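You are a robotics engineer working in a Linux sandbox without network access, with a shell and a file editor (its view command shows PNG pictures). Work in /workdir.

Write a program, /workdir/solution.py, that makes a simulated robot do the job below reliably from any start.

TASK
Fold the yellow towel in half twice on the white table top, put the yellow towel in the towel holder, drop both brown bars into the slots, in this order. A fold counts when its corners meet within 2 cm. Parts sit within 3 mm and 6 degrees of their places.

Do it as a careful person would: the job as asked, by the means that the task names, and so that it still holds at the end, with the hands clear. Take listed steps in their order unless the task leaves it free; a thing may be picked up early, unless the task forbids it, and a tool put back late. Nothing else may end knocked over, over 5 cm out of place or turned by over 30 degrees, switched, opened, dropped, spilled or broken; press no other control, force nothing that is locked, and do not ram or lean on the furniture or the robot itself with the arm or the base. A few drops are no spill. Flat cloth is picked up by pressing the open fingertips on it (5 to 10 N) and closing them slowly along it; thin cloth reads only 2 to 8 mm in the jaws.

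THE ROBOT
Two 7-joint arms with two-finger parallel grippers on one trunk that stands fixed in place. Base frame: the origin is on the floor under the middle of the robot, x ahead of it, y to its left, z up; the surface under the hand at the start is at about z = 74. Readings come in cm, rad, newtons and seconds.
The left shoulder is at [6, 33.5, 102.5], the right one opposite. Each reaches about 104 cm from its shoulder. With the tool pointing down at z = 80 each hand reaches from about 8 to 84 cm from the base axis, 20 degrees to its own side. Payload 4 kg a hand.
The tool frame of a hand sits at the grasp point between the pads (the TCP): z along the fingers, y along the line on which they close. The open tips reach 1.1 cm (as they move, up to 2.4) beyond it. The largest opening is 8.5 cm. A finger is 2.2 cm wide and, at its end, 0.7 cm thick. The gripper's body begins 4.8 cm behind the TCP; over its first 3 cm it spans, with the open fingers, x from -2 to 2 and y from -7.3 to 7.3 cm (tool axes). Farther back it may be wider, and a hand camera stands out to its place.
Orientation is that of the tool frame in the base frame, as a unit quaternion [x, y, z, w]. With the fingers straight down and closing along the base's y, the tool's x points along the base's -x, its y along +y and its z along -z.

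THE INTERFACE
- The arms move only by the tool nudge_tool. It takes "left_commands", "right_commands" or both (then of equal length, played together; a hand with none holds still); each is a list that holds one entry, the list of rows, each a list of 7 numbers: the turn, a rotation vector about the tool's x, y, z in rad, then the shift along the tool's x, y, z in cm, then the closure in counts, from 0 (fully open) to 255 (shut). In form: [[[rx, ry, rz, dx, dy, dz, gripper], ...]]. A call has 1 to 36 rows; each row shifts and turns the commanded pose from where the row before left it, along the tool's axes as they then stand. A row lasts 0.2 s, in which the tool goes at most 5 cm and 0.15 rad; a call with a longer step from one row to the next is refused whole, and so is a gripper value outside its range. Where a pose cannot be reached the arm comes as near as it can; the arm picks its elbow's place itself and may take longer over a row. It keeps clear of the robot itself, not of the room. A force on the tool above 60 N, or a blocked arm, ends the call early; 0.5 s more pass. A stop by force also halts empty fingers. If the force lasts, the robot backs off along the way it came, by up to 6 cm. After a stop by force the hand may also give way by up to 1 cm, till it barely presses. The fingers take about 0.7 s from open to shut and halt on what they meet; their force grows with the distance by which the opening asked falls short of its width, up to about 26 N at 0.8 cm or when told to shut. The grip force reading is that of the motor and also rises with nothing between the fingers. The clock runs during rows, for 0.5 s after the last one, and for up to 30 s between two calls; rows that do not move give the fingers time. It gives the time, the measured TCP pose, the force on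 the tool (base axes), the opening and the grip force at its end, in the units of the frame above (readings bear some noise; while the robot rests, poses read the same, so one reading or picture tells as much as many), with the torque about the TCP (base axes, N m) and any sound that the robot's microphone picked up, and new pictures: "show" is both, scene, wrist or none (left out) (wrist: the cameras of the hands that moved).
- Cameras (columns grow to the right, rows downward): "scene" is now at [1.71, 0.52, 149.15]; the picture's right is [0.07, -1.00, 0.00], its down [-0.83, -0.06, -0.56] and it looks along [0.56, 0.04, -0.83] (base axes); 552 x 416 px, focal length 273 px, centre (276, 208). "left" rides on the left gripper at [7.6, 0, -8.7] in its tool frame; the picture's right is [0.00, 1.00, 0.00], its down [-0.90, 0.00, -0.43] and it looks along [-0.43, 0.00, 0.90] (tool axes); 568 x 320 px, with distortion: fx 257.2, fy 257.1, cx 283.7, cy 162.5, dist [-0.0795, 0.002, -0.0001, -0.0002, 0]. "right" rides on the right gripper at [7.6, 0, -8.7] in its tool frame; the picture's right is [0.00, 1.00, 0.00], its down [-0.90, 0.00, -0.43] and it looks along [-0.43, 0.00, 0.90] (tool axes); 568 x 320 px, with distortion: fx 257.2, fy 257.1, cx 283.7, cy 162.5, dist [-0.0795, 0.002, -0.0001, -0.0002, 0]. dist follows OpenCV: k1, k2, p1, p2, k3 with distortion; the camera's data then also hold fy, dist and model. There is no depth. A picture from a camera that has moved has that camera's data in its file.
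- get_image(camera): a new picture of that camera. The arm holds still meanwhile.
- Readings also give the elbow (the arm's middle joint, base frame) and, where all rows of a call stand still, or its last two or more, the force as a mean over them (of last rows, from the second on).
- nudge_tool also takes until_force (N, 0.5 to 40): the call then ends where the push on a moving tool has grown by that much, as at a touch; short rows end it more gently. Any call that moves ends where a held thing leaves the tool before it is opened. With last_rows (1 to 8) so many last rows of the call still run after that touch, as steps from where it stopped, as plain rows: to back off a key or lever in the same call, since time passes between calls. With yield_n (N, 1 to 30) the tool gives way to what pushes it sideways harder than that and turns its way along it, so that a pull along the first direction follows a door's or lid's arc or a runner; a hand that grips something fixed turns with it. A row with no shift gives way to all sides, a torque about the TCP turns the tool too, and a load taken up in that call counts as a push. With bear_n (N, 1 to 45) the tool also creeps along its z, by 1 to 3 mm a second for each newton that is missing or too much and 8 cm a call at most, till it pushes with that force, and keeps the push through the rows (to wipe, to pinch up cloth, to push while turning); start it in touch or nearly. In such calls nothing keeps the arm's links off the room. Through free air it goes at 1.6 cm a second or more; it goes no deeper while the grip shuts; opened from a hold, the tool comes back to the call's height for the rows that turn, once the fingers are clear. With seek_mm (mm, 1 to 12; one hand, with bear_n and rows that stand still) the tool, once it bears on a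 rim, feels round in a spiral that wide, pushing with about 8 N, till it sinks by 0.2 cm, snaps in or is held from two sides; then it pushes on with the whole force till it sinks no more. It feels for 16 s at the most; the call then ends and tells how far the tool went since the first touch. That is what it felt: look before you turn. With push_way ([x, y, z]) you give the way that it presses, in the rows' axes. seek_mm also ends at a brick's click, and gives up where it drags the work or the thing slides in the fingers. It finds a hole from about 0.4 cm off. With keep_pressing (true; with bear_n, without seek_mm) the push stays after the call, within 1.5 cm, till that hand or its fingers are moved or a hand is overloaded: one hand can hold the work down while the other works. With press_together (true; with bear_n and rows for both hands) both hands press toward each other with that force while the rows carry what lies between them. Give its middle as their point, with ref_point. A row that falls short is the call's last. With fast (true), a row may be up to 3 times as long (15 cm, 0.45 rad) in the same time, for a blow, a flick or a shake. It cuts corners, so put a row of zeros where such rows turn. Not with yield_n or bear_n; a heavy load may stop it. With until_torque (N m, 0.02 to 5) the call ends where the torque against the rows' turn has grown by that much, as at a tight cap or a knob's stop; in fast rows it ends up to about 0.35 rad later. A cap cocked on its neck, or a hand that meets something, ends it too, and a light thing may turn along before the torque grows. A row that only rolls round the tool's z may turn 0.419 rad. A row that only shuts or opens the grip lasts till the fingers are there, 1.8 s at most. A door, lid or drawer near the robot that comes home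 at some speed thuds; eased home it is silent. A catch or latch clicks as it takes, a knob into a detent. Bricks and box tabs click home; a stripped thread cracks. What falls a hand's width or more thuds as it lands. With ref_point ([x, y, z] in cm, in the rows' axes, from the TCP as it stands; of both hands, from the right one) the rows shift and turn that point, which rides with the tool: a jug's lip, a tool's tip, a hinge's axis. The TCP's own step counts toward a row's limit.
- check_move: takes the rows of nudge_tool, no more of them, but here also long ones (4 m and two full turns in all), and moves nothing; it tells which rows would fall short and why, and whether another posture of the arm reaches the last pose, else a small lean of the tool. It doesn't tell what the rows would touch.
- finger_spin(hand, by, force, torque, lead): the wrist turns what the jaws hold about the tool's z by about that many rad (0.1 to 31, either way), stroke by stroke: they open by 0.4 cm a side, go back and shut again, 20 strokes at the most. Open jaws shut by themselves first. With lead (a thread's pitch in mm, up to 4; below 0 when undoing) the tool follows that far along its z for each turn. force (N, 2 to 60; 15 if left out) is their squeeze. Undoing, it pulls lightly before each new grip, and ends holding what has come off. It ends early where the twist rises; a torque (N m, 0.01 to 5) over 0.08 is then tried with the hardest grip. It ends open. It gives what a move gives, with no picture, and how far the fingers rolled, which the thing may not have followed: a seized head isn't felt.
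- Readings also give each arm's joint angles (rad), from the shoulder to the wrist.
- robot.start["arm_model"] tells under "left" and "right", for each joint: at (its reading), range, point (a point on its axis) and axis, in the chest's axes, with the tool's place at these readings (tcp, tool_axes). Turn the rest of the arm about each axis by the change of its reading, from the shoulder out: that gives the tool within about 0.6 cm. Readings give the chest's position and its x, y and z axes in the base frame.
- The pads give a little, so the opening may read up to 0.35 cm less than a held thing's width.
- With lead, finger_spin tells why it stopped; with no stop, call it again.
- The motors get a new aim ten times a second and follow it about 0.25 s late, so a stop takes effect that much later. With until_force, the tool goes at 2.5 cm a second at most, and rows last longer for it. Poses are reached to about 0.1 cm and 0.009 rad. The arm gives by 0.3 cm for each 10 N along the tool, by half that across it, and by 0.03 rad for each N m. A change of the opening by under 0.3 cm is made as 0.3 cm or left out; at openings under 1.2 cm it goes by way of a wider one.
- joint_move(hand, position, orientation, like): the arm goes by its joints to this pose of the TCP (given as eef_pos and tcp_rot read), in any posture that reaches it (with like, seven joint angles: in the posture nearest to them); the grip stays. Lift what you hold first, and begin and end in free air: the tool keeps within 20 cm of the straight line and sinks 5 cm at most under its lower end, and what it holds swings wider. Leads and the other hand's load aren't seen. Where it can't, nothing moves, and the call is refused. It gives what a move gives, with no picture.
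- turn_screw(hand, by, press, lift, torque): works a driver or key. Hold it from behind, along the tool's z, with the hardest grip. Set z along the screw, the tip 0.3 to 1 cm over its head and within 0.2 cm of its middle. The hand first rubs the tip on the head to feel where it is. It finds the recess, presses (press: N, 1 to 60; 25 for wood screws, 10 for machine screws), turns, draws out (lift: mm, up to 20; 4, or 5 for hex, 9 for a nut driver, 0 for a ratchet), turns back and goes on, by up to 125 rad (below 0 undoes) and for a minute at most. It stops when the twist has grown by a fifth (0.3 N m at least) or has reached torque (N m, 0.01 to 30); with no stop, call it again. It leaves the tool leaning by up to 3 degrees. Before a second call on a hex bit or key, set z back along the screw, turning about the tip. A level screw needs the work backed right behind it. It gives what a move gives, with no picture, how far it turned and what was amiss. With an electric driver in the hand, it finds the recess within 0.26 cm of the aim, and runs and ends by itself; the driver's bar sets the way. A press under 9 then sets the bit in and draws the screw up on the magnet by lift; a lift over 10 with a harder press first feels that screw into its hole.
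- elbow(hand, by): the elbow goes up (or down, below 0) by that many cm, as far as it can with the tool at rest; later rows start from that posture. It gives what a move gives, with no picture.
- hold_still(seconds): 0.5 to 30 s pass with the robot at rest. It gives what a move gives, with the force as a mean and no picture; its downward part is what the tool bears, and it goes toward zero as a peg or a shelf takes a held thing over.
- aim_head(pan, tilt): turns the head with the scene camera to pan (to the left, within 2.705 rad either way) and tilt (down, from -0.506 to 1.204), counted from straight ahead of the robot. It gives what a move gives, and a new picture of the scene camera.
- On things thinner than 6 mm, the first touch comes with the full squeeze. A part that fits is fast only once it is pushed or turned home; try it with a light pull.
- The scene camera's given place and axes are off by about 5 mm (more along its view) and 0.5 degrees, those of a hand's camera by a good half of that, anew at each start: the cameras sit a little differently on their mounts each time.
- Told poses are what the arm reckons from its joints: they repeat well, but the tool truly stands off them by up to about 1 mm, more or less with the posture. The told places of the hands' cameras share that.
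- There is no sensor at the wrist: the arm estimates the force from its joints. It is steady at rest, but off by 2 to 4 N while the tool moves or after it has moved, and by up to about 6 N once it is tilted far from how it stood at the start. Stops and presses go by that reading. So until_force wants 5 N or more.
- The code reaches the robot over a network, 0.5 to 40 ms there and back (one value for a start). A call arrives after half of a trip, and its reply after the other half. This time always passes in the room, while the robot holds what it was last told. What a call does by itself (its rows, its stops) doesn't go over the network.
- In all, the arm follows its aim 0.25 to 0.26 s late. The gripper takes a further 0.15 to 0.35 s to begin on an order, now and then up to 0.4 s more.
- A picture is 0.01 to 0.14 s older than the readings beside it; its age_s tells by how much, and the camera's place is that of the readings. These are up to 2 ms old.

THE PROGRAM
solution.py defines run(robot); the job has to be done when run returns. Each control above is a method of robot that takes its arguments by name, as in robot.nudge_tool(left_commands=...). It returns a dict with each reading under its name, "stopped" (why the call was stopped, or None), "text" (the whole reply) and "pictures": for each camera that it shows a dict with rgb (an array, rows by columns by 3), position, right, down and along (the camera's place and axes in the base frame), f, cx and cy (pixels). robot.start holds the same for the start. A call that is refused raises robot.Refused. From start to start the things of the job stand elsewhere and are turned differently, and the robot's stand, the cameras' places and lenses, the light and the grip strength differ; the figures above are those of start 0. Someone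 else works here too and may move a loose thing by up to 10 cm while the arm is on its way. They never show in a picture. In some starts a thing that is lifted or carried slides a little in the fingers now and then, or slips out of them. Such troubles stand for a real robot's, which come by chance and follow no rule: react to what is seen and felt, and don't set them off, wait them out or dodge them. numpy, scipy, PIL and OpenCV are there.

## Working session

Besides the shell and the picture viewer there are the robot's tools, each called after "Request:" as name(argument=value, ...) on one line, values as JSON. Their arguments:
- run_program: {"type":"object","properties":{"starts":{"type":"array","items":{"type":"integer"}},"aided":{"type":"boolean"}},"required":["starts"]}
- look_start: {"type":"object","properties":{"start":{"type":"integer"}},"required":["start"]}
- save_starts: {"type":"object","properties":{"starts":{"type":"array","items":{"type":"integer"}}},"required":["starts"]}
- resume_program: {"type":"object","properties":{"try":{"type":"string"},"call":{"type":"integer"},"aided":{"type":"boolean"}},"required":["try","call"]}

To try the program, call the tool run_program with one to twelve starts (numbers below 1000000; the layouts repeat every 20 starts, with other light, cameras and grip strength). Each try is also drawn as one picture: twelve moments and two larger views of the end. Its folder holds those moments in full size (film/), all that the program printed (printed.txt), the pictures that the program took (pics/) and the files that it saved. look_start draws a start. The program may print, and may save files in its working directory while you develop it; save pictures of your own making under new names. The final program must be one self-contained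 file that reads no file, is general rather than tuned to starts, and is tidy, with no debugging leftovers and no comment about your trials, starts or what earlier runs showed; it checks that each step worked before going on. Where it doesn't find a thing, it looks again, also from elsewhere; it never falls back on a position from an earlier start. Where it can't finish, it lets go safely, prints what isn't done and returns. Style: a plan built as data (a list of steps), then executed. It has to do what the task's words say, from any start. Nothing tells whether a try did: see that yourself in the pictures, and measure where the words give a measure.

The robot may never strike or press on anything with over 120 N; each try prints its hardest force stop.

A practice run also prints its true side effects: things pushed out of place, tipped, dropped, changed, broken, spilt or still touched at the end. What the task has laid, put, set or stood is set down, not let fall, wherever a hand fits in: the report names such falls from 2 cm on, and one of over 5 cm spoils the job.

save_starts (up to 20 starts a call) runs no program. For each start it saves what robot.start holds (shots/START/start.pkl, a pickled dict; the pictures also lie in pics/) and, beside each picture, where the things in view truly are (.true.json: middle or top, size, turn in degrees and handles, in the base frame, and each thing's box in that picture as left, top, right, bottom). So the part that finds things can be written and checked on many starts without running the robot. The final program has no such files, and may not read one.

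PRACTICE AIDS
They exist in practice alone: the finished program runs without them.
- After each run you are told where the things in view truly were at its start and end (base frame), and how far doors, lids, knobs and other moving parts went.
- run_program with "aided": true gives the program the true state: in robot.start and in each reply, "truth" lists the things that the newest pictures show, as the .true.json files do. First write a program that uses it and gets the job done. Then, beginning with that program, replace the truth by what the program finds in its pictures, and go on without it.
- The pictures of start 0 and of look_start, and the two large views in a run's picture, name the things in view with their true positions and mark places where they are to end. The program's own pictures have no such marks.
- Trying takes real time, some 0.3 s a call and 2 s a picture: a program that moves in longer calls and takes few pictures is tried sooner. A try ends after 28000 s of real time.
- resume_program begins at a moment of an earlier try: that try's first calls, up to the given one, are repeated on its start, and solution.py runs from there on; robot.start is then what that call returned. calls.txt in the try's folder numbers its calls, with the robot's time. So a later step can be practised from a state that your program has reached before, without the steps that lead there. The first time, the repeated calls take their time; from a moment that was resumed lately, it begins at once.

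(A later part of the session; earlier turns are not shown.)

Request:
run_program(starts=[92,93,94,95,96,97,98,99,100,101,102,103], aided=true)

```text
start 92: the program ran to its end; ended at 695 s after 459 calls; force stops 0; side effects: none; picture: runs/071_start92/film.png
truly, at the start (base frame, cm): yellow towel middle [55.0, 3.5, 74.1], its own corners [[69.7, 24.3, 74.1], [40.4, 24.3, 74.1], [40.3, -17.1, 74.1], [69.6, -17.4, 74.1]], 99% lying open; white table top top [68.5, -16.5, 74.0], turned 90.0 degrees; towel holder top [54.0, 40.5, 74.8], turned 90.0 degrees; holder bar middle [62.2, -23.7, 75.0], turned 174.0 degrees; holder bar middle [50.9, -30.8, 75.0], turned 169.0 degrees; teal mailer left inner wall middle [48.5, -38.8, 74.1], turned to 0.0 degrees (shut 90.0, open 0.0); towel holder middle [54.0, 40.5, 77.0], turned -90.0 degrees; teal mailer left wall top middle [48.5, -41.8, 74.1], turned to 0.0 degrees (shut 90.0, open 0.0); teal mailer left outer wall middle [48.5, -44.7, 74.1], turned to -0.0 degrees (shut 90.0, open 0.0); teal mailer left back ear middle [56.4, -45.4, 74.1], turned to 0.0 degrees (shut 90.0, open 0.0); teal mailer left front ear middle [40.6, -45.4, 74.1], turned to -0.0 degrees (shut 90.0, open 0.0); teal mailer left lid wing middle [64.6, -46.6, 74.1], turned to 0.0 degrees (shut 90.0, open 0.0)
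truly, at the end (base frame, cm): yellow towel middle [54.2, 39.3, 75.4], its own corners [[44.1, 46.3, 75.6], [44.3, 45.8, 74.9], [44.5, 46.2, 75.0], [44.4, 46.2, 75.2]], 24% lying open; towel holder top [54.1, 40.3, 74.8], turned 90.0 degrees; holder bar middle [60.1, 40.2, 79.0], turned 90.0 degrees; holder bar middle [48.1, 40.4, 79.0], turned 90.0 degrees; towel holder middle [54.1, 40.3, 77.0], turned -90.0 degrees
truly, parts that move: teal mailer left inner wall turns from 90 (shut) to 0 (open) degrees: 0 at the start, 0 to 0 on the way, 0 at the end; teal mailer left wall top turns from 90 (shut) to 0 (open) degrees: 0 at the start, 0 to 0 on the way, 0 at the end; teal mailer left outer wall turns from 90 (shut) to 0 (open) degrees: -0 at the start, -0 to -0 on the way, -0 at the end; teal mailer left back ear turns from 90 (shut) to 0 (open) degrees: 0 at the start, 0 to 0 on the way, 0 at the end; teal mailer left front ear turns from 90 (shut) to 0 (open) degrees: -0 at the start, -0 to -0 on the way, -0 at the end; teal mailer left lid wing turns from 90 (shut) to 0 (open) degrees: 0 at the start, 0 to 0 on the way, 0 at the end; teal mailer front wall turns from 90 (shut) to 0 (open) degrees: 0 at the start, 0 to 0 on the way, 0 at the end; teal mailer right front ear turns from 90 (shut) to 0 (open) degrees: -0 at the start, -0 to -0 on the way, -0 at the end
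set one bar into its slots: stopped in row 18 (right hand): the held thing left the tool; the commanded pose is now the measured one
set the other bar into its slots: stopped in row 9 (right hand): the held thing left the tool; the commanded pose is now the measured one
set the other bar into its slots: stopped in row 3 (right hand): the held thing left the tool; the commanded pose is now the measured one
set the other bar into its slots: the bar is not in the fingers
set the other bar into its slots: stopped in row 9 (left hand): the held thing left the tool; the commanded pose is now the measured one
Done.

start 93: the program ran to its end; ended at 363 s after 219 calls; force stops 0; side effects: none; picture: runs/071_start93/film.png
truly, at the start (base frame, cm): yellow towel middle [55.1, -5.0, 74.1], its own corners [[71.3, 14.7, 74.1], [42.1, 16.8, 74.1], [39.0, -24.5, 74.1], [68.1, -26.9, 74.1]], 100% lying open; white table top top [63.5, -26.5, 74.0], turned 90.0 degrees; towel holder top [49.0, 30.5, 74.8], turned 90.0 degrees; holder bar middle [43.9, -32.1, 75.0], turned 178.0 degrees; holder bar middle [52.3, -42.3, 75.0], turned 153.0 degrees; towel holder middle [49.0, 30.5, 77.0], turned -90.0 degrees; teal mailer left inner wall middle [43.5, -48.8, 74.1], turned to 0.0 degrees (shut 90.0, open 0.0); teal mailer left wall top middle [43.5, -51.8, 74.1], turned to 0.0 degrees (shut 90.0, open 0.0); teal mailer left outer wall middle [43.5, -54.7, 74.1], turned to -0.0 degrees (shut 90.0, open 0.0); teal mailer left back ear middle [51.4, -55.4, 74.1], turned to 0.0 degrees (shut 90.0, open 0.0); teal mailer left front ear middle [35.6, -55.4, 74.1], turned to -0.0 degrees (shut 90.0, open 0.0); teal mailer left lid wing middle [59.6, -56.6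, 74.1], turned to 0.0 degrees (shut 90.0, open 0.0)
truly, at the end (base frame, cm): yellow towel middle [49.2, 30.1, 75.6], its own corners [[39.0, 36.5, 75.4], [39.1, 35.9, 74.9], [39.2, 36.2, 75.0], [39.3, 36.3, 75.2]], 21% lying open; towel holder top [49.0, 30.5, 74.8], turned 90.0 degrees; holder bar middle [55.0, 30.5, 79.0], turned 90.0 degrees; holder bar middle [43.0, 30.5, 79.0], turned 90.0 degrees; teal mailer right front ear middle [35.6, -76.6, 74.1], turned to -0.0 degrees (shut 90.0, open 0.0); teal mailer front wall middle [35.5, -66.0, 74.1], turned to 0.0 degrees (shut 90.0, open 0.0); towel holder middle [49.0, 30.5, 77.0], turned -90.0 degrees; teal mailer right outer wall middle [43.5, -77.3, 74.1], turned to -0.0 degrees (shut 90.0, open 0.0); teal mailer right wall top middle [43.5, -80.2, 74.1], turned to 0.0 degrees (shut 90.0, open 0.0); teal mailer right inner wall middle [43.5, -83.2, 74.1], turned to 0.0 degrees (shut 90.0, open 0.0)
truly, parts that move: teal mailer left inner wall turns from 90 (shut) to 0 (open) degrees: 0 at the start, 0 to 0 on the way, 0 at the end; teal mailer left wall top turns from 90 (shut) to 0 (open) degrees: 0 at the start, 0 to 0 on the way, 0 at the end; teal mailer left outer wall turns from 90 (shut) to 0 (open) degrees: -0 at the start, -0 to -0 on the way, -0 at the end; teal mailer left back ear turns from 90 (shut) to 0 (open) degrees: 0 at the start, 0 to 0 on the way, 0 at the end; teal mailer left front ear turns from 90 (shut) to 0 (open) degrees: -0 at the start, -0 to -0 on the way, -0 at the end; teal mailer left lid wing turns from 90 (shut) to 0 (open) degrees: 0 at the start, 0 to 0 on the way, 0 at the end; teal mailer front wall turns from 90 (shut) to 0 (open) degrees: 0 at the start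, 0 to 0 on the way, 0 at the end; teal mailer back wall turns from 90 (shut) to 0 (open) degrees: -0 at the start, -0 to -0 on the way, -0 at the end
Done.

start 94: the program ran to its end; ended at 417 s after 248 calls; force stops 0; side effects: none; picture: runs/071_start94/film.png
truly, at the start (base frame, cm): yellow towel middle [55.0, -1.2, 74.1], its own corners [[72.2, 17.6, 74.1], [43.1, 21.3, 74.1], [37.9, -19.8, 74.1], [66.9, -23.7, 74.1]], 100% lying open; white table top top [63.5, -21.5, 74.0], turned 90.0 degrees; towel holder top [49.0, 35.5, 74.8], turned 90.0 degrees; holder bar middle [47.3, -28.1, 75.0], turned -175.0 degrees; holder bar middle [59.0, -37.7, 75.0], turned 164.0 degrees; towel holder middle [49.0, 35.5, 77.0], turned -90.0 degrees; teal mailer left inner wall middle [43.5, -43.8, 74.1], turned to 0.0 degrees (shut 90.0, open 0.0); teal mailer left wall top middle [43.5, -46.7, 74.1], turned to 0.0 degrees (shut 90.0, open 0.0); teal mailer left outer wall middle [43.5, -49.7, 74.1], turned to -0.0 degrees (shut 90.0, open 0.0); teal mailer left back ear middle [51.4, -50.4, 74.1], turned to 0.0 degrees (shut 90.0, open 0.0); teal mailer left lid wing middle [59.6, -51.6, 74.1], turned to 0.0 degrees (shut 90.0, open 0.0); teal mailer left front ear middle [35.6, -50.4, 74.1], turned to -0.0 degrees (shut 90.0, open 0.0)
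truly, at the end (base frame, cm): yellow towel middle [49.1, 35.1, 75.7], its own corners [[39.0, 41.5, 75.4], [39.2, 41.3, 74.9], [39.4, 41.4, 75.0], [39.1, 41.5, 75.2]], 21% lying open; towel holder top [48.9, 35.4, 74.8], turned 90.0 degrees; holder bar middle [54.9, 35.4, 79.0], turned 90.0 degrees; holder bar middle [42.9, 35.5, 79.0], turned 90.0 degrees; teal mailer right front ear middle [35.6, -71.6, 74.1], turned to -0.0 degrees (shut 90.0, open 0.0); teal mailer front wall middle [35.5, -61.0, 74.1], turned to 0.0 degrees (shut 90.0, open 0.0); towel holder middle [48.9, 35.4, 77.0], turned -90.0 degrees; teal mailer right inner wall middle [43.5, -78.1, 74.1], turned to 0.0 degrees (shut 90.0, open 0.0); teal mailer right wall top middle [43.5, -75.2, 74.1], turned to 0.0 degrees (shut 90.0, open 0.0)
truly, parts that move: teal mailer left inner wall turns from 90 (shut) to 0 (open) degrees: 0 at the start, 0 to 0 on the way, 0 at the end; teal mailer left wall top turns from 90 (shut) to 0 (open) degrees: 0 at the start, 0 to 0 on the way, 0 at the end; teal mailer left outer wall turns from 90 (shut) to 0 (open) degrees: -0 at the start, -0 to -0 on the way, -0 at the end; teal mailer left back ear turns from 90 (shut) to 0 (open) degrees: 0 at the start, 0 to 0 on the way, 0 at the end; teal mailer left lid wing turns from 90 (shut) to 0 (open) degrees: 0 at the start, 0 to 0 on the way, 0 at the end; teal mailer left front ear turns from 90 (shut) to 0 (open) degrees: -0 at the start, -0 to -0 on the way, -0 at the end; teal mailer front wall turns from 90 (shut) to 0 (open) degrees: 0 at the start, 0 to 0 on the way, 0 at the end; teal mailer right front ear turns from 90 (shut) to 0 (open) degrees: -0 at the start, -0 to -0 on the way, -0 at the end
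Done.

start 95: the program ran to its end; ended at 395 s after 229 calls; force stops 0; side effects: none; picture: runs/071_start95/film.png
truly, at the start (base frame, cm): yellow towel middle [53.8, 6.5, 74.1], its own corners [[68.4, 27.3, 74.1], [39.2, 27.3, 74.1], [39.2, -14.1, 74.1], [68.5, -14.4, 74.1]], 100% lying open; white table top top [63.5, -16.5, 74.0], turned 90.0 degrees; towel holder top [49.0, 40.5, 74.8], turned 90.0 degrees; holder bar middle [49.8, -19.5, 75.0], turned -179.0 degrees; holder bar middle [53.5, -28.3, 75.0], turned 12.0 degrees; teal mailer left inner wall middle [43.5, -38.8, 74.1], turned to 0.0 degrees (shut 90.0, open 0.0); towel holder middle [49.0, 40.5, 77.0], turned -90.0 degrees; teal mailer left wall top middle [43.5, -41.7, 74.1], turned to 0.0 degrees (shut 90.0, open 0.0); teal mailer left back ear middle [51.4, -45.4, 74.1], turned to 0.0 degrees (shut 90.0, open 0.0); teal mailer left outer wall middle [43.5, -44.7, 74.1], turned to -0.0 degrees (shut 90.0, open 0.0); teal mailer left lid wing middle [59.6, -46.6, 74.1], turned to 0.0 degrees (shut 90.0, open 0.0); teal mailer left front ear middle [35.6, -45.4, 74.1], turned to -0.0 degrees (shut 90.0, open 0.0)
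truly, at the end (base frame, cm): yellow towel middle [48.8, 40.3, 75.7], its own corners [[38.8, 46.7, 75.4], [38.6, 46.2, 75.0], [39.0, 46.4, 75.0], [39.0, 46.5, 75.2]], 21% lying open; towel holder top [48.9, 40.5, 74.8], turned 90.0 degrees; holder bar middle [54.8, 40.5, 79.0], turned 90.0 degrees; holder bar middle [42.9, 40.5, 79.0], turned 90.0 degrees; teal mailer right front ear middle [35.6, -66.6, 74.1], turned to -0.0 degrees (shut 90.0, open 0.0); towel holder middle [48.9, 40.5, 77.0], turned -90.0 degrees; teal mailer front wall middle [35.5, -56.0, 74.1], turned to 0.0 degrees (shut 90.0, open 0.0)
truly, parts that move: teal mailer left inner wall turns from 90 (shut) to 0 (open) degrees: 0 at the start, 0 to 0 on the way, 0 at the end; teal mailer left wall top turns from 90 (shut) to 0 (open) degrees: 0 at the start, 0 to 0 on the way, 0 at the end; teal mailer left back ear turns from 90 (shut) to 0 (open) degrees: 0 at the start, 0 to 0 on the way, 0 at the end; teal mailer left outer wall turns from 90 (shut) to 0 (open) degrees: -0 at the start, -0 to -0 on the way, -0 at the end; teal mailer left lid wing turns from 90 (shut) to 0 (open) degrees: 0 at the start, 0 to 0 on the way, 0 at the end; teal mailer left front ear turns from 90 (shut) to 0 (open) degrees: -0 at the start, -0 to -0 on the way, -0 at the end; teal mailer front wall turns from 90 (shut) to 0 (open) degrees: 0 at the start, 0 to 0 on the way, 0 at the end; teal mailer right front ear turns from 90 (shut) to 0 (open) degrees: -0 at the start, -0 to -0 on the way, -0 at the end
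Done.

start 96: the program ran to its end; ended at 422 s after 248 calls; force stops 0; side effects: none; picture: runs/071_start96/film.png
truly, at the start (base frame, cm): yellow towel middle [43.5, 0.1, 74.1], its own corners [[58.2, 20.9, 74.1], [28.9, 20.9, 74.1], [28.8, -20.4, 74.1], [58.1, -20.8, 74.1]], 99% lying open; white table top top [58.5, -21.5, 74.0], turned 90.0 degrees; towel holder top [44.0, 35.5, 74.8], turned 90.0 degrees; holder bar middle [53.2, -25.1, 75.0], turned 180.0 degrees; holder bar middle [56.6, -37.9, 75.0], turned 20.0 degrees; towel holder middle [44.0, 35.5, 77.0], turned -90.0 degrees; teal mailer left inner wall middle [38.5, -43.8, 74.1], turned to 0.0 degrees (shut 90.0, open 0.0); teal mailer left wall top middle [38.5, -46.7, 74.1], turned to 0.0 degrees (shut 90.0, open 0.0); teal mailer left back ear middle [46.4, -50.4, 74.1], turned to 0.0 degrees (shut 90.0, open 0.0); teal mailer left outer wall middle [38.5, -49.7, 74.1], turned to -0.0 degrees (shut 90.0, open 0.0); teal mailer left lid wing middle [54.6, -51.6, 74.1], turned to 0.0 degrees (shut 90.0, open 0.0)
truly, at the end (base frame, cm): yellow towel middle [44.0, 35.2, 75.4], its own corners [[33.9, 41.6, 75.3], [34.1, 42.3, 74.9], [34.7, 42.8, 75.1], [35.0, 43.0, 75.3]], 24% lying open; towel holder top [43.9, 35.6, 74.8], turned 90.0 degrees; holder bar middle [49.9, 35.6, 79.0], turned 90.0 degrees; holder bar middle [37.9, 35.7, 79.0], turned 90.0 degrees; teal mailer right front ear middle [30.6, -71.6, 74.1], turned to -0.0 degrees (shut 90.0, open 0.0); teal mailer front wall middle [30.5, -61.0, 74.1], turned to 0.0 degrees (shut 90.0, open 0.0); teal mailer right inner wall middle [38.5, -78.2, 74.1], turned to 0.0 degrees (shut 90.0, open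 0.0); towel holder middle [43.9, 35.6, 77.0], turned -90.0 degrees; teal mailer right wall top middle [38.5, -75.2, 74.1], turned to 0.0 degrees (shut 90.0, open 0.0); teal mailer right outer wall middle [38.5, -72.2, 74.1], turned to -0.0 degrees (shut 90.0, open 0.0); teal mailer middle [38.5, -61.0, 74.1], turned -90.0 degrees
truly, parts that move: teal mailer left inner wall turns from 90 (shut) to 0 (open) degrees: 0 at the start, 0 to 0 on the way, 0 at the end; teal mailer left wall top turns from 90 (shut) to 0 (open) degrees: 0 at the start, 0 to 0 on the way, 0 at the end; teal mailer left back ear turns from 90 (shut) to 0 (open) degrees: 0 at the start, 0 to 0 on the way, 0 at the end; teal mailer left outer wall turns from 90 (shut) to 0 (open) degrees: -0 at the start, -0 to -0 on the way, -0 at the end; teal mailer left lid wing turns from 90 (shut) to 0 (open) degrees: 0 at the start, 0 to 0 on the way, 0 at the end; teal mailer front wall turns from 90 (shut) to 0 (open) degrees: 0 at the start, 0 to 0 on the way, 0 at the end; teal mailer left front ear turns from 90 (shut) to 0 (open) degrees: -0 at the start, -0 to -0 on the way, -0 at the end; teal mailer back wall turns from 90 (shut) to 0 (open) degrees: -0 at the start, -0 to -0 on the way, -0 at the end
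fold the towel in half again: the lower layer is not in the fingers
Done.

start 97: the program ran to its end; ended at 436 s after 278 calls; force stops 0; side effects: none; picture: runs/071_start97/film.png
truly, at the start (base frame, cm): yellow towel middle [51.5, -1.2, 74.1], its own corners [[61.2, 22.4, 74.1], [32.8, 15.8, 74.1], [41.8, -24.5, 74.1], [70.4, -18.3, 74.1]], 100% lying open; white table top top [58.5, -21.5, 74.0], turned 90.0 degrees; towel holder top [44.0, 35.5, 74.8], turned 90.0 degrees; holder bar middle [52.3, -28.2, 75.0], turned 177.0 degrees; holder bar middle [44.3, -38.1, 75.0], turned 167.0 degrees; towel holder middle [44.0, 35.5, 77.0], turned -90.0 degrees; teal mailer left inner wall middle [38.5, -43.8, 74.1], turned to 0.0 degrees (shut 90.0, open 0.0); teal mailer left wall top middle [38.5, -46.7, 74.1], turned to 0.0 degrees (shut 90.0, open 0.0); teal mailer left outer wall middle [38.5, -49.7, 74.1], turned to -0.0 degrees (shut 90.0, open 0.0)
truly, at the end (base frame, cm): yellow towel middle [44.1, 35.2, 75.7], its own corners [[34.0, 41.5, 75.4], [34.0, 41.0, 74.9], [34.5, 41.4, 75.0], [34.3, 41.4, 75.2]], 20% lying open; towel holder top [44.0, 35.5, 74.8], turned 90.0 degrees; holder bar middle [50.0, 35.4, 79.0], turned 90.0 degrees; holder bar middle [38.0, 35.6, 79.0], turned 90.0 degrees; teal mailer right front ear middle [30.6, -71.6, 74.1], turned to -0.0 degrees (shut 90.0, open 0.0); teal mailer front wall middle [30.5, -61.0, 74.1], turned to 0.0 degrees (shut 90.0, open 0.0); teal mailer right inner wall middle [38.5, -78.2, 74.1], turned to 0.0 degrees (shut 90.0, open 0.0); towel holder middle [44.0, 35.5, 77.0], turned -90.0 degrees; teal mailer right wall top middle [38.5, -75.2, 74.1], turned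 to 0.0 degrees (shut 90.0, open 0.0); teal mailer right outer wall middle [38.5, -72.2, 74.1], turned to -0.0 degrees (shut 90.0, open 0.0); teal mailer middle [38.5, -61.0, 74.1], turned -90.0 degrees
truly, parts that move: teal mailer left inner wall turns from 90 (shut) to 0 (open) degrees: 0 at the start, 0 to 0 on the way, 0 at the end; teal mailer left wall top turns from 90 (shut) to 0 (open) degrees: 0 at the start, 0 to 0 on the way, 0 at the end; teal mailer left outer wall turns from 90 (shut) to 0 (open) degrees: -0 at the start, -0 to -0 on the way, -0 at the end; teal mailer front wall turns from 90 (shut) to 0 (open) degrees: 0 at the start, 0 to 0 on the way, 0 at the end; teal mailer left front ear turns from 90 (shut) to 0 (open) degrees: -0 at the start, -0 to -0 on the way, -0 at the end; teal mailer back wall turns from 90 (shut) to 0 (open) degrees: -0 at the start, -0 to -0 on the way, -0 at the end; teal mailer left back ear turns from 90 (shut) to 0 (open) degrees: 0 at the start, 0 to 0 on the way, 0 at the end; teal mailer right outer wall turns from 90 (shut) to 0 (open) degrees: -0 at the start, -0 to -0 on the way, -0 at the end
set the other bar into its slots: stopped in row 5 (right hand): the held thing left the tool; the commanded pose is now the measured one
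set the other bar into its slots: stopped in row 6 (left hand): the held thing left the tool; the commanded pose is now the measured one
Done.

start 98: the program ran to its end; ended at 631 s after 395 calls; force stops 0; side effects: none; picture: runs/071_start98/film.png
truly, at the start (base frame, cm): yellow towel middle [38.2, 4.9, 74.1], its own corners [[54.9, 24.1, 74.1], [25.8, 27.1, 74.1], [21.5, -14.0, 74.1], [50.6, -17.4, 74.1]], 100% lying open; white table top top [53.5, -16.5, 74.0], turned 90.0 degrees; towel holder top [39.0, 40.5, 74.8], turned 90.0 degrees; holder bar middle [48.7, -23.0, 75.0], turned 176.0 degrees; holder bar middle [47.7, -30.1, 75.0], turned -177.0 degrees; towel holder middle [39.0, 40.5, 77.0], turned -90.0 degrees; teal mailer left inner wall middle [33.5, -38.8, 74.1], turned to 0.0 degrees (shut 90.0, open 0.0); teal mailer left wall top middle [33.5, -41.8, 74.1], turned to 0.0 degrees (shut 90.0, open 0.0)
truly, at the end (base frame, cm): yellow towel middle [38.5, 39.3, 75.3], its own corners [[28.5, 46.6, 75.4], [28.9, 46.5, 74.9], [29.2, 46.5, 75.1], [28.9, 46.7, 75.2]], 25% lying open; towel holder top [39.1, 40.4, 74.8], turned 89.0 degrees; holder bar middle [45.1, 40.4, 79.0], turned 89.0 degrees; holder bar middle [33.1, 40.4, 79.0], turned 90.0 degrees; teal mailer right front ear middle [25.6, -66.6, 74.1], turned to -0.0 degrees (shut 90.0, open 0.0); teal mailer right inner wall middle [33.5, -73.2, 74.1], turned to 0.0 degrees (shut 90.0, open 0.0); teal mailer right wall top middle [33.5, -70.2, 74.1], turned to 0.0 degrees (shut 90.0, open 0.0); teal mailer right outer wall middle [33.5, -67.3, 74.1], turned to -0.0 degrees (shut 90.0, open 0.0); filter lever middle [28.6, -101.0, 74.9], turned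 -120.0 degrees; sesame brittle packet middle [38.5, -83.2, 75.3], turned -2.0 degrees; towel holder middle [39.1, 40.4, 77.0], turned -91.0 degrees
truly, parts that move: teal mailer left inner wall turns from 90 (shut) to 0 (open) degrees: 0 at the start, 0 to 0 on the way, 0 at the end; teal mailer left wall top turns from 90 (shut) to 0 (open) degrees: 0 at the start, 0 to 0 on the way, 0 at the end; teal mailer back wall turns from 90 (shut) to 0 (open) degrees: -0 at the start, -0 to -0 on the way, -0 at the end; teal mailer right outer wall turns from 90 (shut) to 0 (open) degrees: -0 at the start, -0 to -0 on the way, -0 at the end; teal mailer right back ear turns from 90 (shut) to 0 (open) degrees: 0 at the start, 0 to 0 on the way, 0 at the end; teal mailer front wall turns from 90 (shut) to 0 (open) degrees: 0 at the start, 0 to 0 on the way, 0 at the end; teal mailer right front ear turns from 90 (shut) to 0 (open) degrees: -0 at the start, -0 to -0 on the way, -0 at the end; teal mailer left outer wall turns from 90 (shut) to 0 (open) degrees: -0 at the start, -0 to -0 on the way, -0 at the end
set one bar into its slots: stopped in row 8 (right hand): the held thing left the tool; the commanded pose is now the measured one
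set one bar into its slots: stopped in row 4 (left hand): the held thing left the tool; the commanded pose is now the measured one
set the other bar into its slots: stopped in row 4 (right hand): the held thing left the tool; the commanded pose is now the measured one
set the other bar into its slots: stopped in row 5 (right hand): the held thing left the tool; the commanded pose is now the measured one
set the other bar into its slots: stopped in row 9 (right hand): the held thing left the tool; the commanded pose is now the measured one
set the other bar into its slots: stopped in row 3 (left hand): the held thing left the tool; the commanded pose is now the measured one
Done.

start 99: the program ran to its end; ended at 466 s after 283 calls; force stops 0; side effects: none; picture: runs/071_start99/film.png
truly, at the start (base frame, cm): yellow towel middle [51.5, -7.7, 74.1], its own corners [[64.4, 14.3, 74.1], [35.2, 11.8, 74.1], [38.6, -29.4, 74.1], [67.8, -27.3, 74.1]], 100% lying open; white table top top [68.5, -26.5, 74.0], turned 90.0 degrees; towel holder top [54.0, 30.5, 74.8], turned 90.0 degrees; holder bar middle [63.5, -36.1, 75.0], turned 171.0 degrees; holder bar middle [63.6, -43.4, 75.0], turned -178.0 degrees; towel holder middle [54.0, 30.5, 77.0], turned -90.0 degrees; teal mailer left inner wall middle [48.5, -48.8, 74.1], turned to 0.0 degrees (shut 90.0, open 0.0); teal mailer left wall top middle [48.5, -51.7, 74.1], turned to 0.0 degrees (shut 90.0, open 0.0); teal mailer left outer wall middle [48.5, -54.7, 74.1], turned to -0.0 degrees (shut 90.0, open 0.0); teal mailer left back ear middle [56.4, -55.4, 74.1], turned to 0.0 degrees (shut 90.0, open 0.0); teal mailer left front ear middle [40.6, -55.4, 74.1], turned to -0.0 degrees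 (shut 90.0, open 0.0); teal mailer left lid wing middle [64.6, -56.6, 74.1], turned to 0.0 degrees (shut 90.0, open 0.0); teal mailer middle [48.5, -66.0, 74.1], turned -90.0 degrees; teal mailer back wall middle [56.6, -66.0, 74.1], turned to -0.0 degrees (shut 90.0, open 0.0); teal mailer front wall middle [40.5, -66.0, 74.1], turned to 0.0 degrees (shut 90.0, open 0.0); teal mailer lid middle [64.5, -66.0, 74.1], turned to -0.0 degrees (shut 90.0, open 0.0)
truly, at the end (base frame, cm): yellow towel middle [53.7, 30.2, 75.4], its own corners [[43.5, 36.7, 75.5], [45.3, 34.9, 74.9], [43.8, 36.5, 75.1], [43.8, 36.7, 75.4]], 24% lying open; towel holder top [54.0, 30.5, 74.8], turned 90.0 degrees; holder bar middle [59.9, 30.5, 79.0], turned 90.0 degrees; holder bar middle [48.0, 30.5, 79.0], turned 90.0 degrees; towel holder middle [54.0, 30.5, 77.0], turned -90.0 degrees; teal mailer right front ear middle [40.6, -76.6, 74.1], turned to -0.0 degrees (shut 90.0, open 0.0); teal mailer front wall middle [40.5, -66.0, 74.1], turned to 0.0 degrees (shut 90.0, open 0.0)
truly, parts that move: teal mailer left inner wall turns from 90 (shut) to 0 (open) degrees: 0 at the start, 0 to 0 on the way, 0 at the end; teal mailer left wall top turns from 90 (shut) to 0 (open) degrees: 0 at the start, 0 to 0 on the way, 0 at the end; teal mailer left outer wall turns from 90 (shut) to 0 (open) degrees: -0 at the start, -0 to -0 on the way, -0 at the end; teal mailer left back ear turns from 90 (shut) to 0 (open) degrees: 0 at the start, 0 to 0 on the way, 0 at the end; teal mailer left front ear turns from 90 (shut) to 0 (open) degrees: -0 at the start, -0 to -0 on the way, -0 at the end; teal mailer left lid wing turns from 90 (shut) to 0 (open) degrees: 0 at the start, 0 to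 0 on the way, 0 at the end; teal mailer back wall turns from 90 (shut) to 0 (open) degrees: -0 at the start, -0 to -0 on the way, -0 at the end; teal mailer front wall turns from 90 (shut) to 0 (open) degrees: 0 at the start, 0 to 0 on the way, 0 at the end
set the other bar into its slots: stopped in row 5 (right hand): the held thing left the tool; the commanded pose is now the measured one
set the other bar into its slots: stopped in row 13 (right hand): the held thing left the tool; the commanded pose is now the measured one
Done.

start 100: the program ran to its end; ended at 456 s after 260 calls; force stops 0; side effects: none; picture: runs/071_start100/film.png
truly, at the start (base frame, cm): yellow towel middle [60.0, -1.5, 74.1], its own corners [[74.6, 19.3, 74.1], [45.4, 19.3, 74.1], [45.4, -22.1, 74.1], [74.7, -22.4, 74.1]], 99% lying open; white table top top [73.5, -21.5, 74.0], turned 90.0 degrees; towel holder top [59.0, 35.5, 74.8], turned 90.0 degrees; holder bar middle [58.5, -27.9, 75.0], turned -179.0 degrees; holder bar middle [60.3, -37.7, 75.0], turned 179.0 degrees; towel holder middle [59.0, 35.5, 77.0], turned -90.0 degrees; teal mailer left inner wall middle [53.5, -43.8, 74.1], turned to 0.0 degrees (shut 90.0, open 0.0); teal mailer left wall top middle [53.5, -46.7, 74.1], turned to 0.0 degrees (shut 90.0, open 0.0); teal mailer left outer wall middle [53.5, -49.7, 74.1], turned to -0.0 degrees (shut 90.0, open 0.0); teal mailer left front ear middle [45.6, -50.4, 74.1], turned to -0.0 degrees (shut 90.0, open 0.0); teal mailer left back ear middle [61.4, -50.4, 74.1], turned to 0.0 degrees (shut 90.0, open 0.0)
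truly, at the end (base frame, cm): yellow towel middle [59.2, 35.2, 75.6], its own corners [[49.3, 41.6, 75.4], [49.0, 41.0, 74.9], [49.1, 41.2, 75.0], [49.6, 41.5, 75.2]], 22% lying open; towel holder top [59.0, 35.3, 74.8], turned 91.0 degrees; holder bar middle [65.0, 35.3, 79.0], turned 91.0 degrees; holder bar middle [52.9, 35.4, 79.0], turned 91.0 degrees; towel holder middle [59.0, 35.3, 77.0], turned -89.0 degrees
truly, parts that move: teal mailer left inner wall turns from 90 (shut) to 0 (open) degrees: 0 at the start, 0 to 0 on the way, 0 at the end; teal mailer left wall top turns from 90 (shut) to 0 (open) degrees: 0 at the start, 0 to 0 on the way, 0 at the end; teal mailer left outer wall turns from 90 (shut) to 0 (open) degrees: -0 at the start, -0 to -0 on the way, -0 at the end; teal mailer left front ear turns from 90 (shut) to 0 (open) degrees: -0 at the start, -0 to -0 on the way, -0 at the end; teal mailer left back ear turns from 90 (shut) to 0 (open) degrees: 0 at the start, 0 to 0 on the way, 0 at the end; teal mailer front wall turns from 90 (shut) to 0 (open) degrees: 0 at the start, 0 to 0 on the way, 0 at the end; teal mailer right front ear turns from 90 (shut) to 0 (open) degrees: -0 at the start, -0 to -0 on the way, -0 at the end; teal mailer right outer wall turns from 90 (shut) to 0 (open) degrees: -0 at the start, -0 to -0 on the way, -0 at the end
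set one bar into its slots: stopped in row 6 (right hand): the held thing left the tool; the commanded pose is now the measured one
set one bar into its slots: stopped in row 15 (right hand): the held thing left the tool; the commanded pose is now the measured one
set the other bar into its slots: stopped in row 1 (right hand): the held thing left the tool; the commanded pose is now the measured one
Done.

start 101: the program ran to its end; ended at 390 s after 226 calls; force stops 0; side effects: none; picture: runs/071_start101/film.png
truly, at the start (base frame, cm): yellow towel middle [43.3, -4.2, 74.1], its own corners [[56.6, 17.5, 74.1], [27.4, 15.6, 74.1], [30.0, -25.7, 74.1], [59.2, -24.1, 74.1]], 100% lying open; white table top top [53.5, -26.5, 74.0], turned 90.0 degrees; towel holder top [39.0, 30.5, 74.8], turned 90.0 degrees; holder bar middle [51.8, -33.0, 75.0], turned 176.0 degrees; holder bar middle [38.9, -39.4, 75.0], turned 176.0 degrees; towel holder middle [39.0, 30.5, 77.0], turned -90.0 degrees; teal mailer left inner wall middle [33.5, -48.8, 74.1], turned to 0.0 degrees (shut 90.0, open 0.0); teal mailer left wall top middle [33.5, -51.8, 74.1], turned to 0.0 degrees (shut 90.0, open 0.0); teal mailer left back ear middle [41.4, -55.4, 74.1], turned to 0.0 degrees (shut 90.0, open 0.0)
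truly, at the end (base frame, cm): yellow towel middle [39.1, 30.1, 75.5], its own corners [[28.9, 36.5, 75.4], [29.0, 36.3, 74.9], [29.4, 36.4, 75.0], [29.1, 36.4, 75.3]], 22% lying open; towel holder top [39.0, 30.5, 74.8], turned 90.0 degrees; holder bar middle [44.9, 30.6, 79.0], turned 90.0 degrees; holder bar middle [32.9, 30.6, 79.0], turned 90.0 degrees; teal mailer right front ear middle [25.6, -76.6, 74.1], turned to -0.0 degrees (shut 90.0, open 0.0); teal mailer front wall middle [25.5, -66.0, 74.1], turned to 0.0 degrees (shut 90.0, open 0.0); teal mailer right outer wall middle [33.5, -77.2, 74.1], turned to -0.0 degrees (shut 90.0, open 0.0); teal mailer right wall top middle [33.5, -80.2, 74.1], turned to 0.0 degrees (shut 90.0, open 0.0); teal mailer right inner wall middle [33.5, -83.2, 74.1], turned to 0.0 degrees (shut 90.0, open 0.0); teal mailer middle [33.5, -66.0, 74.1], turned -90.0 degrees; towel holder middle [39.0, 30.5, 77.0], turned -90.0 degrees; sesame brittle packet middle [38.5, -93.2, 75.3], turned -2.0 degrees; teal mailer right back ear middle [41.4, -76.6, 74.1], turned to 0.0 degrees (shut 90.0, open 0.0); teal mailer back wall middle [41.6, -66.0, 74.1], turned to -0.0 degrees (shut 90.0, open 0.0)
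truly, parts that move: teal mailer left inner wall turns from 90 (shut) to 0 (open) degrees: 0 at the start, 0 to 0 on the way, 0 at the end; teal mailer left wall top turns from 90 (shut) to 0 (open) degrees: 0 at the start, 0 to 0 on the way, 0 at the end; teal mailer left back ear turns from 90 (shut) to 0 (open) degrees: 0 at the start, 0 to 0 on the way, 0 at the end; teal mailer left outer wall turns from 90 (shut) to 0 (open) degrees: -0 at the start, -0 to -0 on the way, -0 at the end; teal mailer back wall turns from 90 (shut) to 0 (open) degrees: -0 at the start, -0 to -0 on the way, -0 at the end; teal mailer left front ear turns from 90 (shut) to 0 (open) degrees: -0 at the start, -0 to -0 on the way, -0 at the end; teal mailer front wall turns from 90 (shut) to 0 (open) degrees: 0 at the start, 0 to 0 on the way, 0 at the end; teal mailer left lid wing turns from 90 (shut) to 0 (open) degrees: 0 at the start, 0 to 0 on the way, 0 at the end
Done.

start 102: the program ran to its end; ended at 414 s after 243 calls; force stops 0; side effects: none; picture: runs/071_start102/film.png
truly, at the start (base frame, cm): yellow towel middle [40.0, -1.5, 74.1], its own corners [[54.6, 19.3, 74.1], [25.4, 19.3, 74.1], [25.4, -22.1, 74.1], [54.7, -22.4, 74.1]], 99% lying open; white table top top [53.5, -21.5, 74.0], turned 90.0 degrees; towel holder top [39.0, 35.5, 74.8], turned 90.0 degrees; holder bar middle [54.0, -26.9, 75.0], turned -176.0 degrees; holder bar middle [37.5, -38.5, 75.0], turned 171.0 degrees; towel holder middle [39.0, 35.5, 77.0], turned -90.0 degrees; teal mailer left inner wall middle [33.5, -43.8, 74.1], turned to 0.0 degrees (shut 90.0, open 0.0); teal mailer left wall top middle [33.5, -46.8, 74.1], turned to 0.0 degrees (shut 90.0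, open 0.0); teal mailer left back ear middle [41.4, -50.4, 74.1], turned to 0.0 degrees (shut 90.0, open 0.0); teal mailer left lid wing middle [49.6, -51.6, 74.1], turned to 0.0 degrees (shut 90.0, open 0.0); teal mailer left outer wall middle [33.5, -49.7, 74.1], turned to -0.0 degrees (shut 90.0, open 0.0)
truly, at the end (base frame, cm): yellow towel middle [38.7, 35.1, 75.6], its own corners [[28.5, 41.5, 75.4], [28.7, 41.2, 74.9], [28.8, 41.4, 75.0], [28.5, 41.4, 75.2]], 23% lying open; towel holder top [39.0, 35.5, 74.8], turned 90.0 degrees; holder bar middle [45.0, 35.4, 79.0], turned 90.0 degrees; holder bar middle [32.9, 35.6, 79.0], turned 90.0 degrees; teal mailer right front ear middle [25.6, -71.6, 74.1], turned to -0.0 degrees (shut 90.0, open 0.0); teal mailer front wall middle [25.5, -61.0, 74.1], turned to 0.0 degrees (shut 90.0, open 0.0); teal mailer right inner wall middle [33.5, -78.2, 74.1], turned to 0.0 degrees (shut 90.0, open 0.0); teal mailer right wall top middle [33.5, -75.2, 74.1], turned to 0.0 degrees (shut 90.0, open 0.0); teal mailer right outer wall middle [33.5, -72.2, 74.1], turned to -0.0 degrees (shut 90.0, open 0.0); teal mailer middle [33.5, -61.0, 74.1], turned -90.0 degrees; towel holder middle [39.0, 35.5, 77.0], turned -90.0 degrees; sesame brittle packet middle [38.5, -88.2, 75.3], turned -2.0 degrees; teal mailer right back ear middle [41.4, -71.6, 74.1], turned to 0.0 degrees (shut 90.0, open 0.0)
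truly, parts that move: teal mailer left inner wall turns from 90 (shut) to 0 (open) degrees: 0 at the start, 0 to 0 on the way, 0 at the end; teal mailer left wall top turns from 90 (shut) to 0 (open) degrees: 0 at the start, 0 to 0 on the way, 0 at the end; teal mailer left back ear turns from 90 (shut) to 0 (open) degrees: 0 at the start, 0 to 0 on the way, 0 at the end; teal mailer left lid wing turns from 90 (shut) to 0 (open) degrees: 0 at the start, 0 to 0 on the way, 0 at the end; teal mailer left outer wall turns from 90 (shut) to 0 (open) degrees: -0 at the start, -0 to -0 on the way, -0 at the end; teal mailer back wall turns from 90 (shut) to 0 (open) degrees: -0 at the start, -0 to -0 on the way, -0 at the end; teal mailer front wall turns from 90 (shut) to 0 (open) degrees: 0 at the start, 0 to 0 on the way, 0 at the end; teal mailer left front ear turns from 90 (shut) to 0 (open) degrees: -0 at the start, -0 to -0 on the way, -0 at the end
set one bar into its slots: the bar is not in the fingers
Done.

start 103: the program ran to its end; ended at 423 s after 233 calls; force stops 0; side effects: none; picture: runs/071_start103/film.png
truly, at the start (base frame, cm): yellow towel middle [60.8, 4.1, 74.1], its own corners [[71.4, 27.2, 74.1], [42.6, 21.8, 74.1], [50.2, -18.8, 74.1], [79.0, -13.8, 74.1]], 100% lying open; white table top top [68.5, -16.5, 74.0], turned 90.0 degrees; towel holder top [54.0, 40.5, 74.8], turned 90.0 degrees; holder bar middle [55.6, -24.0, 75.0], turned 179.0 degrees; holder bar middle [51.8, -32.0, 75.0], turned 176.0 degrees; towel holder middle [54.0, 40.5, 77.0], turned -90.0 degrees; teal mailer left inner wall middle [48.5, -38.8, 74.1], turned to 0.0 degrees (shut 90.0, open 0.0); teal mailer left wall top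 middle [48.5, -41.8, 74.1], turned to 0.0 degrees (shut 90.0, open 0.0)
truly, at the end (base frame, cm): yellow towel middle [54.0, 40.2, 75.6], its own corners [[43.9, 46.3, 75.4], [43.9, 45.8, 74.9], [44.3, 46.3, 75.0], [44.1, 46.2, 75.2]], 21% lying open; towel holder top [53.8, 40.4, 74.8], turned 91.0 degrees; holder bar middle [59.9, 40.6, 79.0], turned 91.0 degrees; holder bar middle [47.8, 40.3, 79.0], turned 91.0 degrees; towel holder middle [53.8, 40.4, 77.0], turned -89.0 degrees
truly, parts that move: teal mailer left inner wall turns from 90 (shut) to 0 (open) degrees: 0 at the start, 0 to 0 on the way, 0 at the end; teal mailer left wall top turns from 90 (shut) to 0 (open) degrees: 0 at the start, 0 to 0 on the way, 0 at the end; teal mailer front wall turns from 90 (shut) to 0 (open) degrees: 0 at the start, 0 to 0 on the way, 0 at the end; teal mailer right front ear turns from 90 (shut) to 0 (open) degrees: -0 at the start, -0 to -0 on the way, -0 at the end; teal mailer left front ear turns from 90 (shut) to 0 (open) degrees: -0 at the start, -0 to -0 on the way, -0 at the end; teal mailer right outer wall turns from 90 (shut) to 0 (open) degrees: -0 at the start, -0 to -0 on the way, -0 at the end; teal mailer right wall top turns from 90 (shut) to 0 (open) degrees: 0 at the start, 0 to 0 on the way, 0 at the end; teal mailer left outer wall turns from 90 (shut) to 0 (open) degrees: -0 at the start, -0 to -0 on the way, -0 at the end
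Done.
```

```bash
cd /workdir; python3 t17.py 071 | cut -c1-150
```

```text
071_start92 #0 t=0 find the holder
    F1 lat R -0.15 L -0.01 in 0.7 1.6 g0.28/0.28 take [1.7 1.6 1.7 1.6] far [0.4 0.0] near [0.3 0.3] skew 0.0
    F2 lat R  0.10/-0.06 L  0.10 in 1.3/0.9 g0.52/0.40 take [1.5 1.8 1.8 1.5] y [-0.2 -0.2 -1.2] x [0.1 0.5 0.0] M 1.3
    T  in [1.7 1.7 1.2 1.6] len [6.5 5.3 6.3 6.3] g0.80/0.76 take [0.1 0.2 0.3 0.2] y [0.0 0.0 -0.5] x [0.2 0.3 0.1] M 0.9
071_start93 #0 t=0 find the holder
    F1 lat R -0.09 L -0.29 in 1.0 1.4 g0.27/0.27 take [2.0 1.6 1.8 1.4] far [0.7 -0.1] near [0.5 0.3] skew 0.0
    F2 lat R -0.03/-0.14 L -0.03 in 1.4/0.8 g0.36/0.44 take [1.8 1.7 1.6 1.6] y [-0.2 -0.4 -1.3] x [0.3 0.5 0.0] M 1.4
    T  in [1.6 1.5 1.1 1.3] len [6.6 5.3 6.3 6.5] g0.80/0.71 take [0.2 0.3 0.4 0.4] y [-0.2 -0.3 -0.6] x [0.3 0.2 0.1] M 0.8
071_start94 #0 t=0 find the holder
    F1 lat R -0.33 L -0.30 in 0.9 1.6 g0.29/0.29 take [1.8 1.7 1.7 1.6] far [0.5 -0.1] near [0.5 0.4] skew -0.1
    F2 lat R -0.18/-0.33 L -0.18 in 1.4/0.9 g0.41/0.48 take [1.7 1.8 1.7 1.5] y [-0.2 -0.3 -1.1] x [0.0 0.4 0.0] M 1.2
    T  in [1.8 1.8 1.4 1.8] len [6.7 5.6 6.4 6.5] g0.77/0.67 take [0.1 -0.3 -0.2 -0.1] y [0.0 -0.1 -0.3] x [0.2 0.4 0.3] M 0.7
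071_start95 #0 t=0 find the holder
    F1 lat R  0.03 L -0.07 in 1.0 1.5 g0.28/0.28 take [1.7 1.3 2.0 1.7] far [0.3 0.0] near [0.4 0.4] skew -0.1
    F2 lat R  0.13/-0.07 L  0.13 in 1.2/0.9 g0.47/0.40 take [1.5 1.9 1.8 1.4] y [-0.2 -0.4 -1.0] x [0.2 0.3 -0.2] M 1.1
    T  in [1.7 1.9 1.4 1.5] len [6.4 5.4 6.0 6.2] g0.88/0.68 take [-0.2 -0.5 -0.5 -0.4] y [-0.2 -0.3 -0.4] x [0.3 0.3 -0.1] M 0.6
071_start96 #0 t=0 find the holder
    F1 lat R  0.04 L  0.09 in 0.9 1.6 g0.28/0.28 take [1.8 1.5 1.7 1.6] far [0.3 0.0] near [0.5 0.4] skew -0.2
    F2 lat R  0.19/-0.02 L  0.19 in 1.2/0.8 g0.31/0.31 take [1.6 1.9 1.7 1.4] y [0.1 -0.2 -1.3] x [0.8 0.7 0.1] M 1.6
    F2 lat R  0.36/-0.00 L  0.36 in 1.0/0.6 g0.28/0.39 take [1.1 1.7 1.7 1.1] y [0.1 -0.2 -1.3] x [0.8 0.7 0.1] M 1.6
    T  in [1.8 1.7 1.1 1.0] len [6.4 5.1 6.2 6.5] g0.81/0.56 take [0.5 0.5 0.6 0.4] y [1.5 1.3 0.7] x [1.2 0.8 0.3] M 1.9
071_start97 #0 t=0 find the holder
    F1 lat R  0.03 L -0.14 in 0.8 1.5 g0.29/0.40 take [1.8 1.4 1.8 1.6] far [0.5 0.0] near [0.4 0.3] skew 0.0
    F2 lat R  0.18/ 0.02 L  0.18 in 1.2/0.8 g0.40/0.43 take [1.5 2.0 1.9 1.4] y [-0.1 -0.4 -1.1] x [0.4 0.5 -0.1] M 1.2
    T  in [1.6 1.7 1.1 1.2] len [6.5 5.4 6.1 6.4] g0.92/0.76 take [-0.1 -0.3 -0.3 -0.2] y [-0.2 -0.2 -0.5] x [0.3 0.5 0.0] M 0.7
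071_start98 #0 t=0 find the holder
    F1 lat R -0.16 L -0.21 in 0.9 1.5 g0.24/0.24 take [1.8 1.5 1.7 1.6] far [0.3 -0.2] near [0.7 0.4] skew -0.1
    F2 lat R  0.24/ 0.13 L  0.24 in 1.3/0.8 g0.41/0.48 take [1.7 1.8 1.7 1.5] y [0.4 0.1 -0.4] x [0.6 0.9 0.3] M 1.0
    T  in [2.5 2.2 1.6 1.9] len [6.4 6.0 6.5 6.8] g0.80/1.08 take [-0.2 -0.1 -0.1 -0.1] y [0.0 -0.2 -0.1] x [0.3 0.6 0.4] M 0.7
071_start99 #0 t=0 find the holder
    F1 lat R -0.00 L -0.17 in 1.0 1.6 g0.27/0.31 take [1.9 1.5 1.7 1.6] far [0.4 0.0] near [0.5 0.4] skew -0.1
    F2 lat R  0.13/-0.08 L  0.13 in 1.4/1.0 g0.39/0.39 take [1.7 1.9 1.7 1.5] y [-0.2 -0.4 -1.1] x [0.3 0.6 0.0] M 1.2
    T  in [2.0 2.0 1.4 1.7] len [6.4 5.3 6.1 6.2] g0.82/0.90 take [-0.0 -0.3 -0.3 -0.3] y [0.0 -0.2 -1.8] x [0.3 0.3 1.8] M 2.6
071_start100 #0 t=0 find the holder
    F1 lat R -0.15 L -0.08 in 0.8 1.4 g0.32/0.29 take [2.0 1.6 1.7 1.5] far [0.9 -0.1] near [0.7 0.4] skew -0.1
    F2 lat R  0.01/-0.15 L  0.01 in 1.3/0.5 g0.40/0.40 take [1.7 1.8 1.6 1.5] y [-0.1 -0.5 -1.2] x [0.5 0.5 -0.2] M 1.3
    T  in [1.4 1.6 0.9 0.9] len [6.5 5.3 6.0 6.4] g1.04/0.80 take [0.2 0.4 0.5 0.5] y [-0.1 -0.3 -0.5] x [0.2 -0.3 -0.4] M 0.8
071_start101 #0 t=0 find the holder
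    F1 lat R  0.03 L -0.06 in 0.9 1.6 g0.29/0.29 take [1.7 1.5 1.8 1.7] far [0.3 -0.1] near [0.5 0.4] skew 0.0
    F2 lat R  0.05/-0.10 L  0.05 in 1.3/0.9 g0.35/0.51 take [1.7 1.8 1.6 1.5] y [-0.2 -0.4 -0.8] x [0.2 0.5 0.1] M 0.9
    T  in [1.7 1.6 1.2 1.5] len [6.3 5.5 6.0 6.1] g0.64/0.77 take [-0.2 -0.2 -0.2 -0.3] y [-0.1 -0.1 -0.2] x [0.2 0.5 0.1] M 0.6
071_start102 #0 t=0 find the holder
    F1 lat R -0.14 L -0.11 in 0.9 1.6 g0.27/0.27 take [1.8 1.6 1.7 1.6] far [0.5 0.0] near [0.5 0.4] skew -0.1
    F2 lat R  0.16/-0.05 L  0.16 in 1.2/0.7 g0.23/0.49 take [1.5 1.9 1.8 1.4] y [-0.2 -0.4 -1.0] x [0.2 0.7 0.5] M 1.2
    T  in [2.0 1.5 1.3 1.8] len [6.6 5.6 6.2 6.4] g0.65/0.65 take [0.1 -0.4 -0.4 -0.1] y [-0.1 -0.1 -0.3] x [0.0 0.3 0.2] M 0.6
071_start103 #0 t=0 find the holder
    F1 lat R -0.25 L -0.08 in 0.7 1.7 g0.29/0.29 take [2.0 1.4 1.8 1.6] far [0.3 -0.2] near [0.4 0.3] skew 0.0
    F2 lat R -0.10/-0.15 L -0.10 in 1.2/0.9 g0.43/0.40 take [1.8 1.7 1.6 1.6] y [-0.2 -0.3 -1.3] x [0.2 0.5 -0.3] M 1.4
    T  in [1.7 2.0 1.2 1.5] len [6.5 5.2 6.2 6.3] g0.84/0.79 take [0.1 0.5 0.4 0.4] y [0.0 0.0 -0.4] x [0.2 0.4 0.0] M 0.6
```

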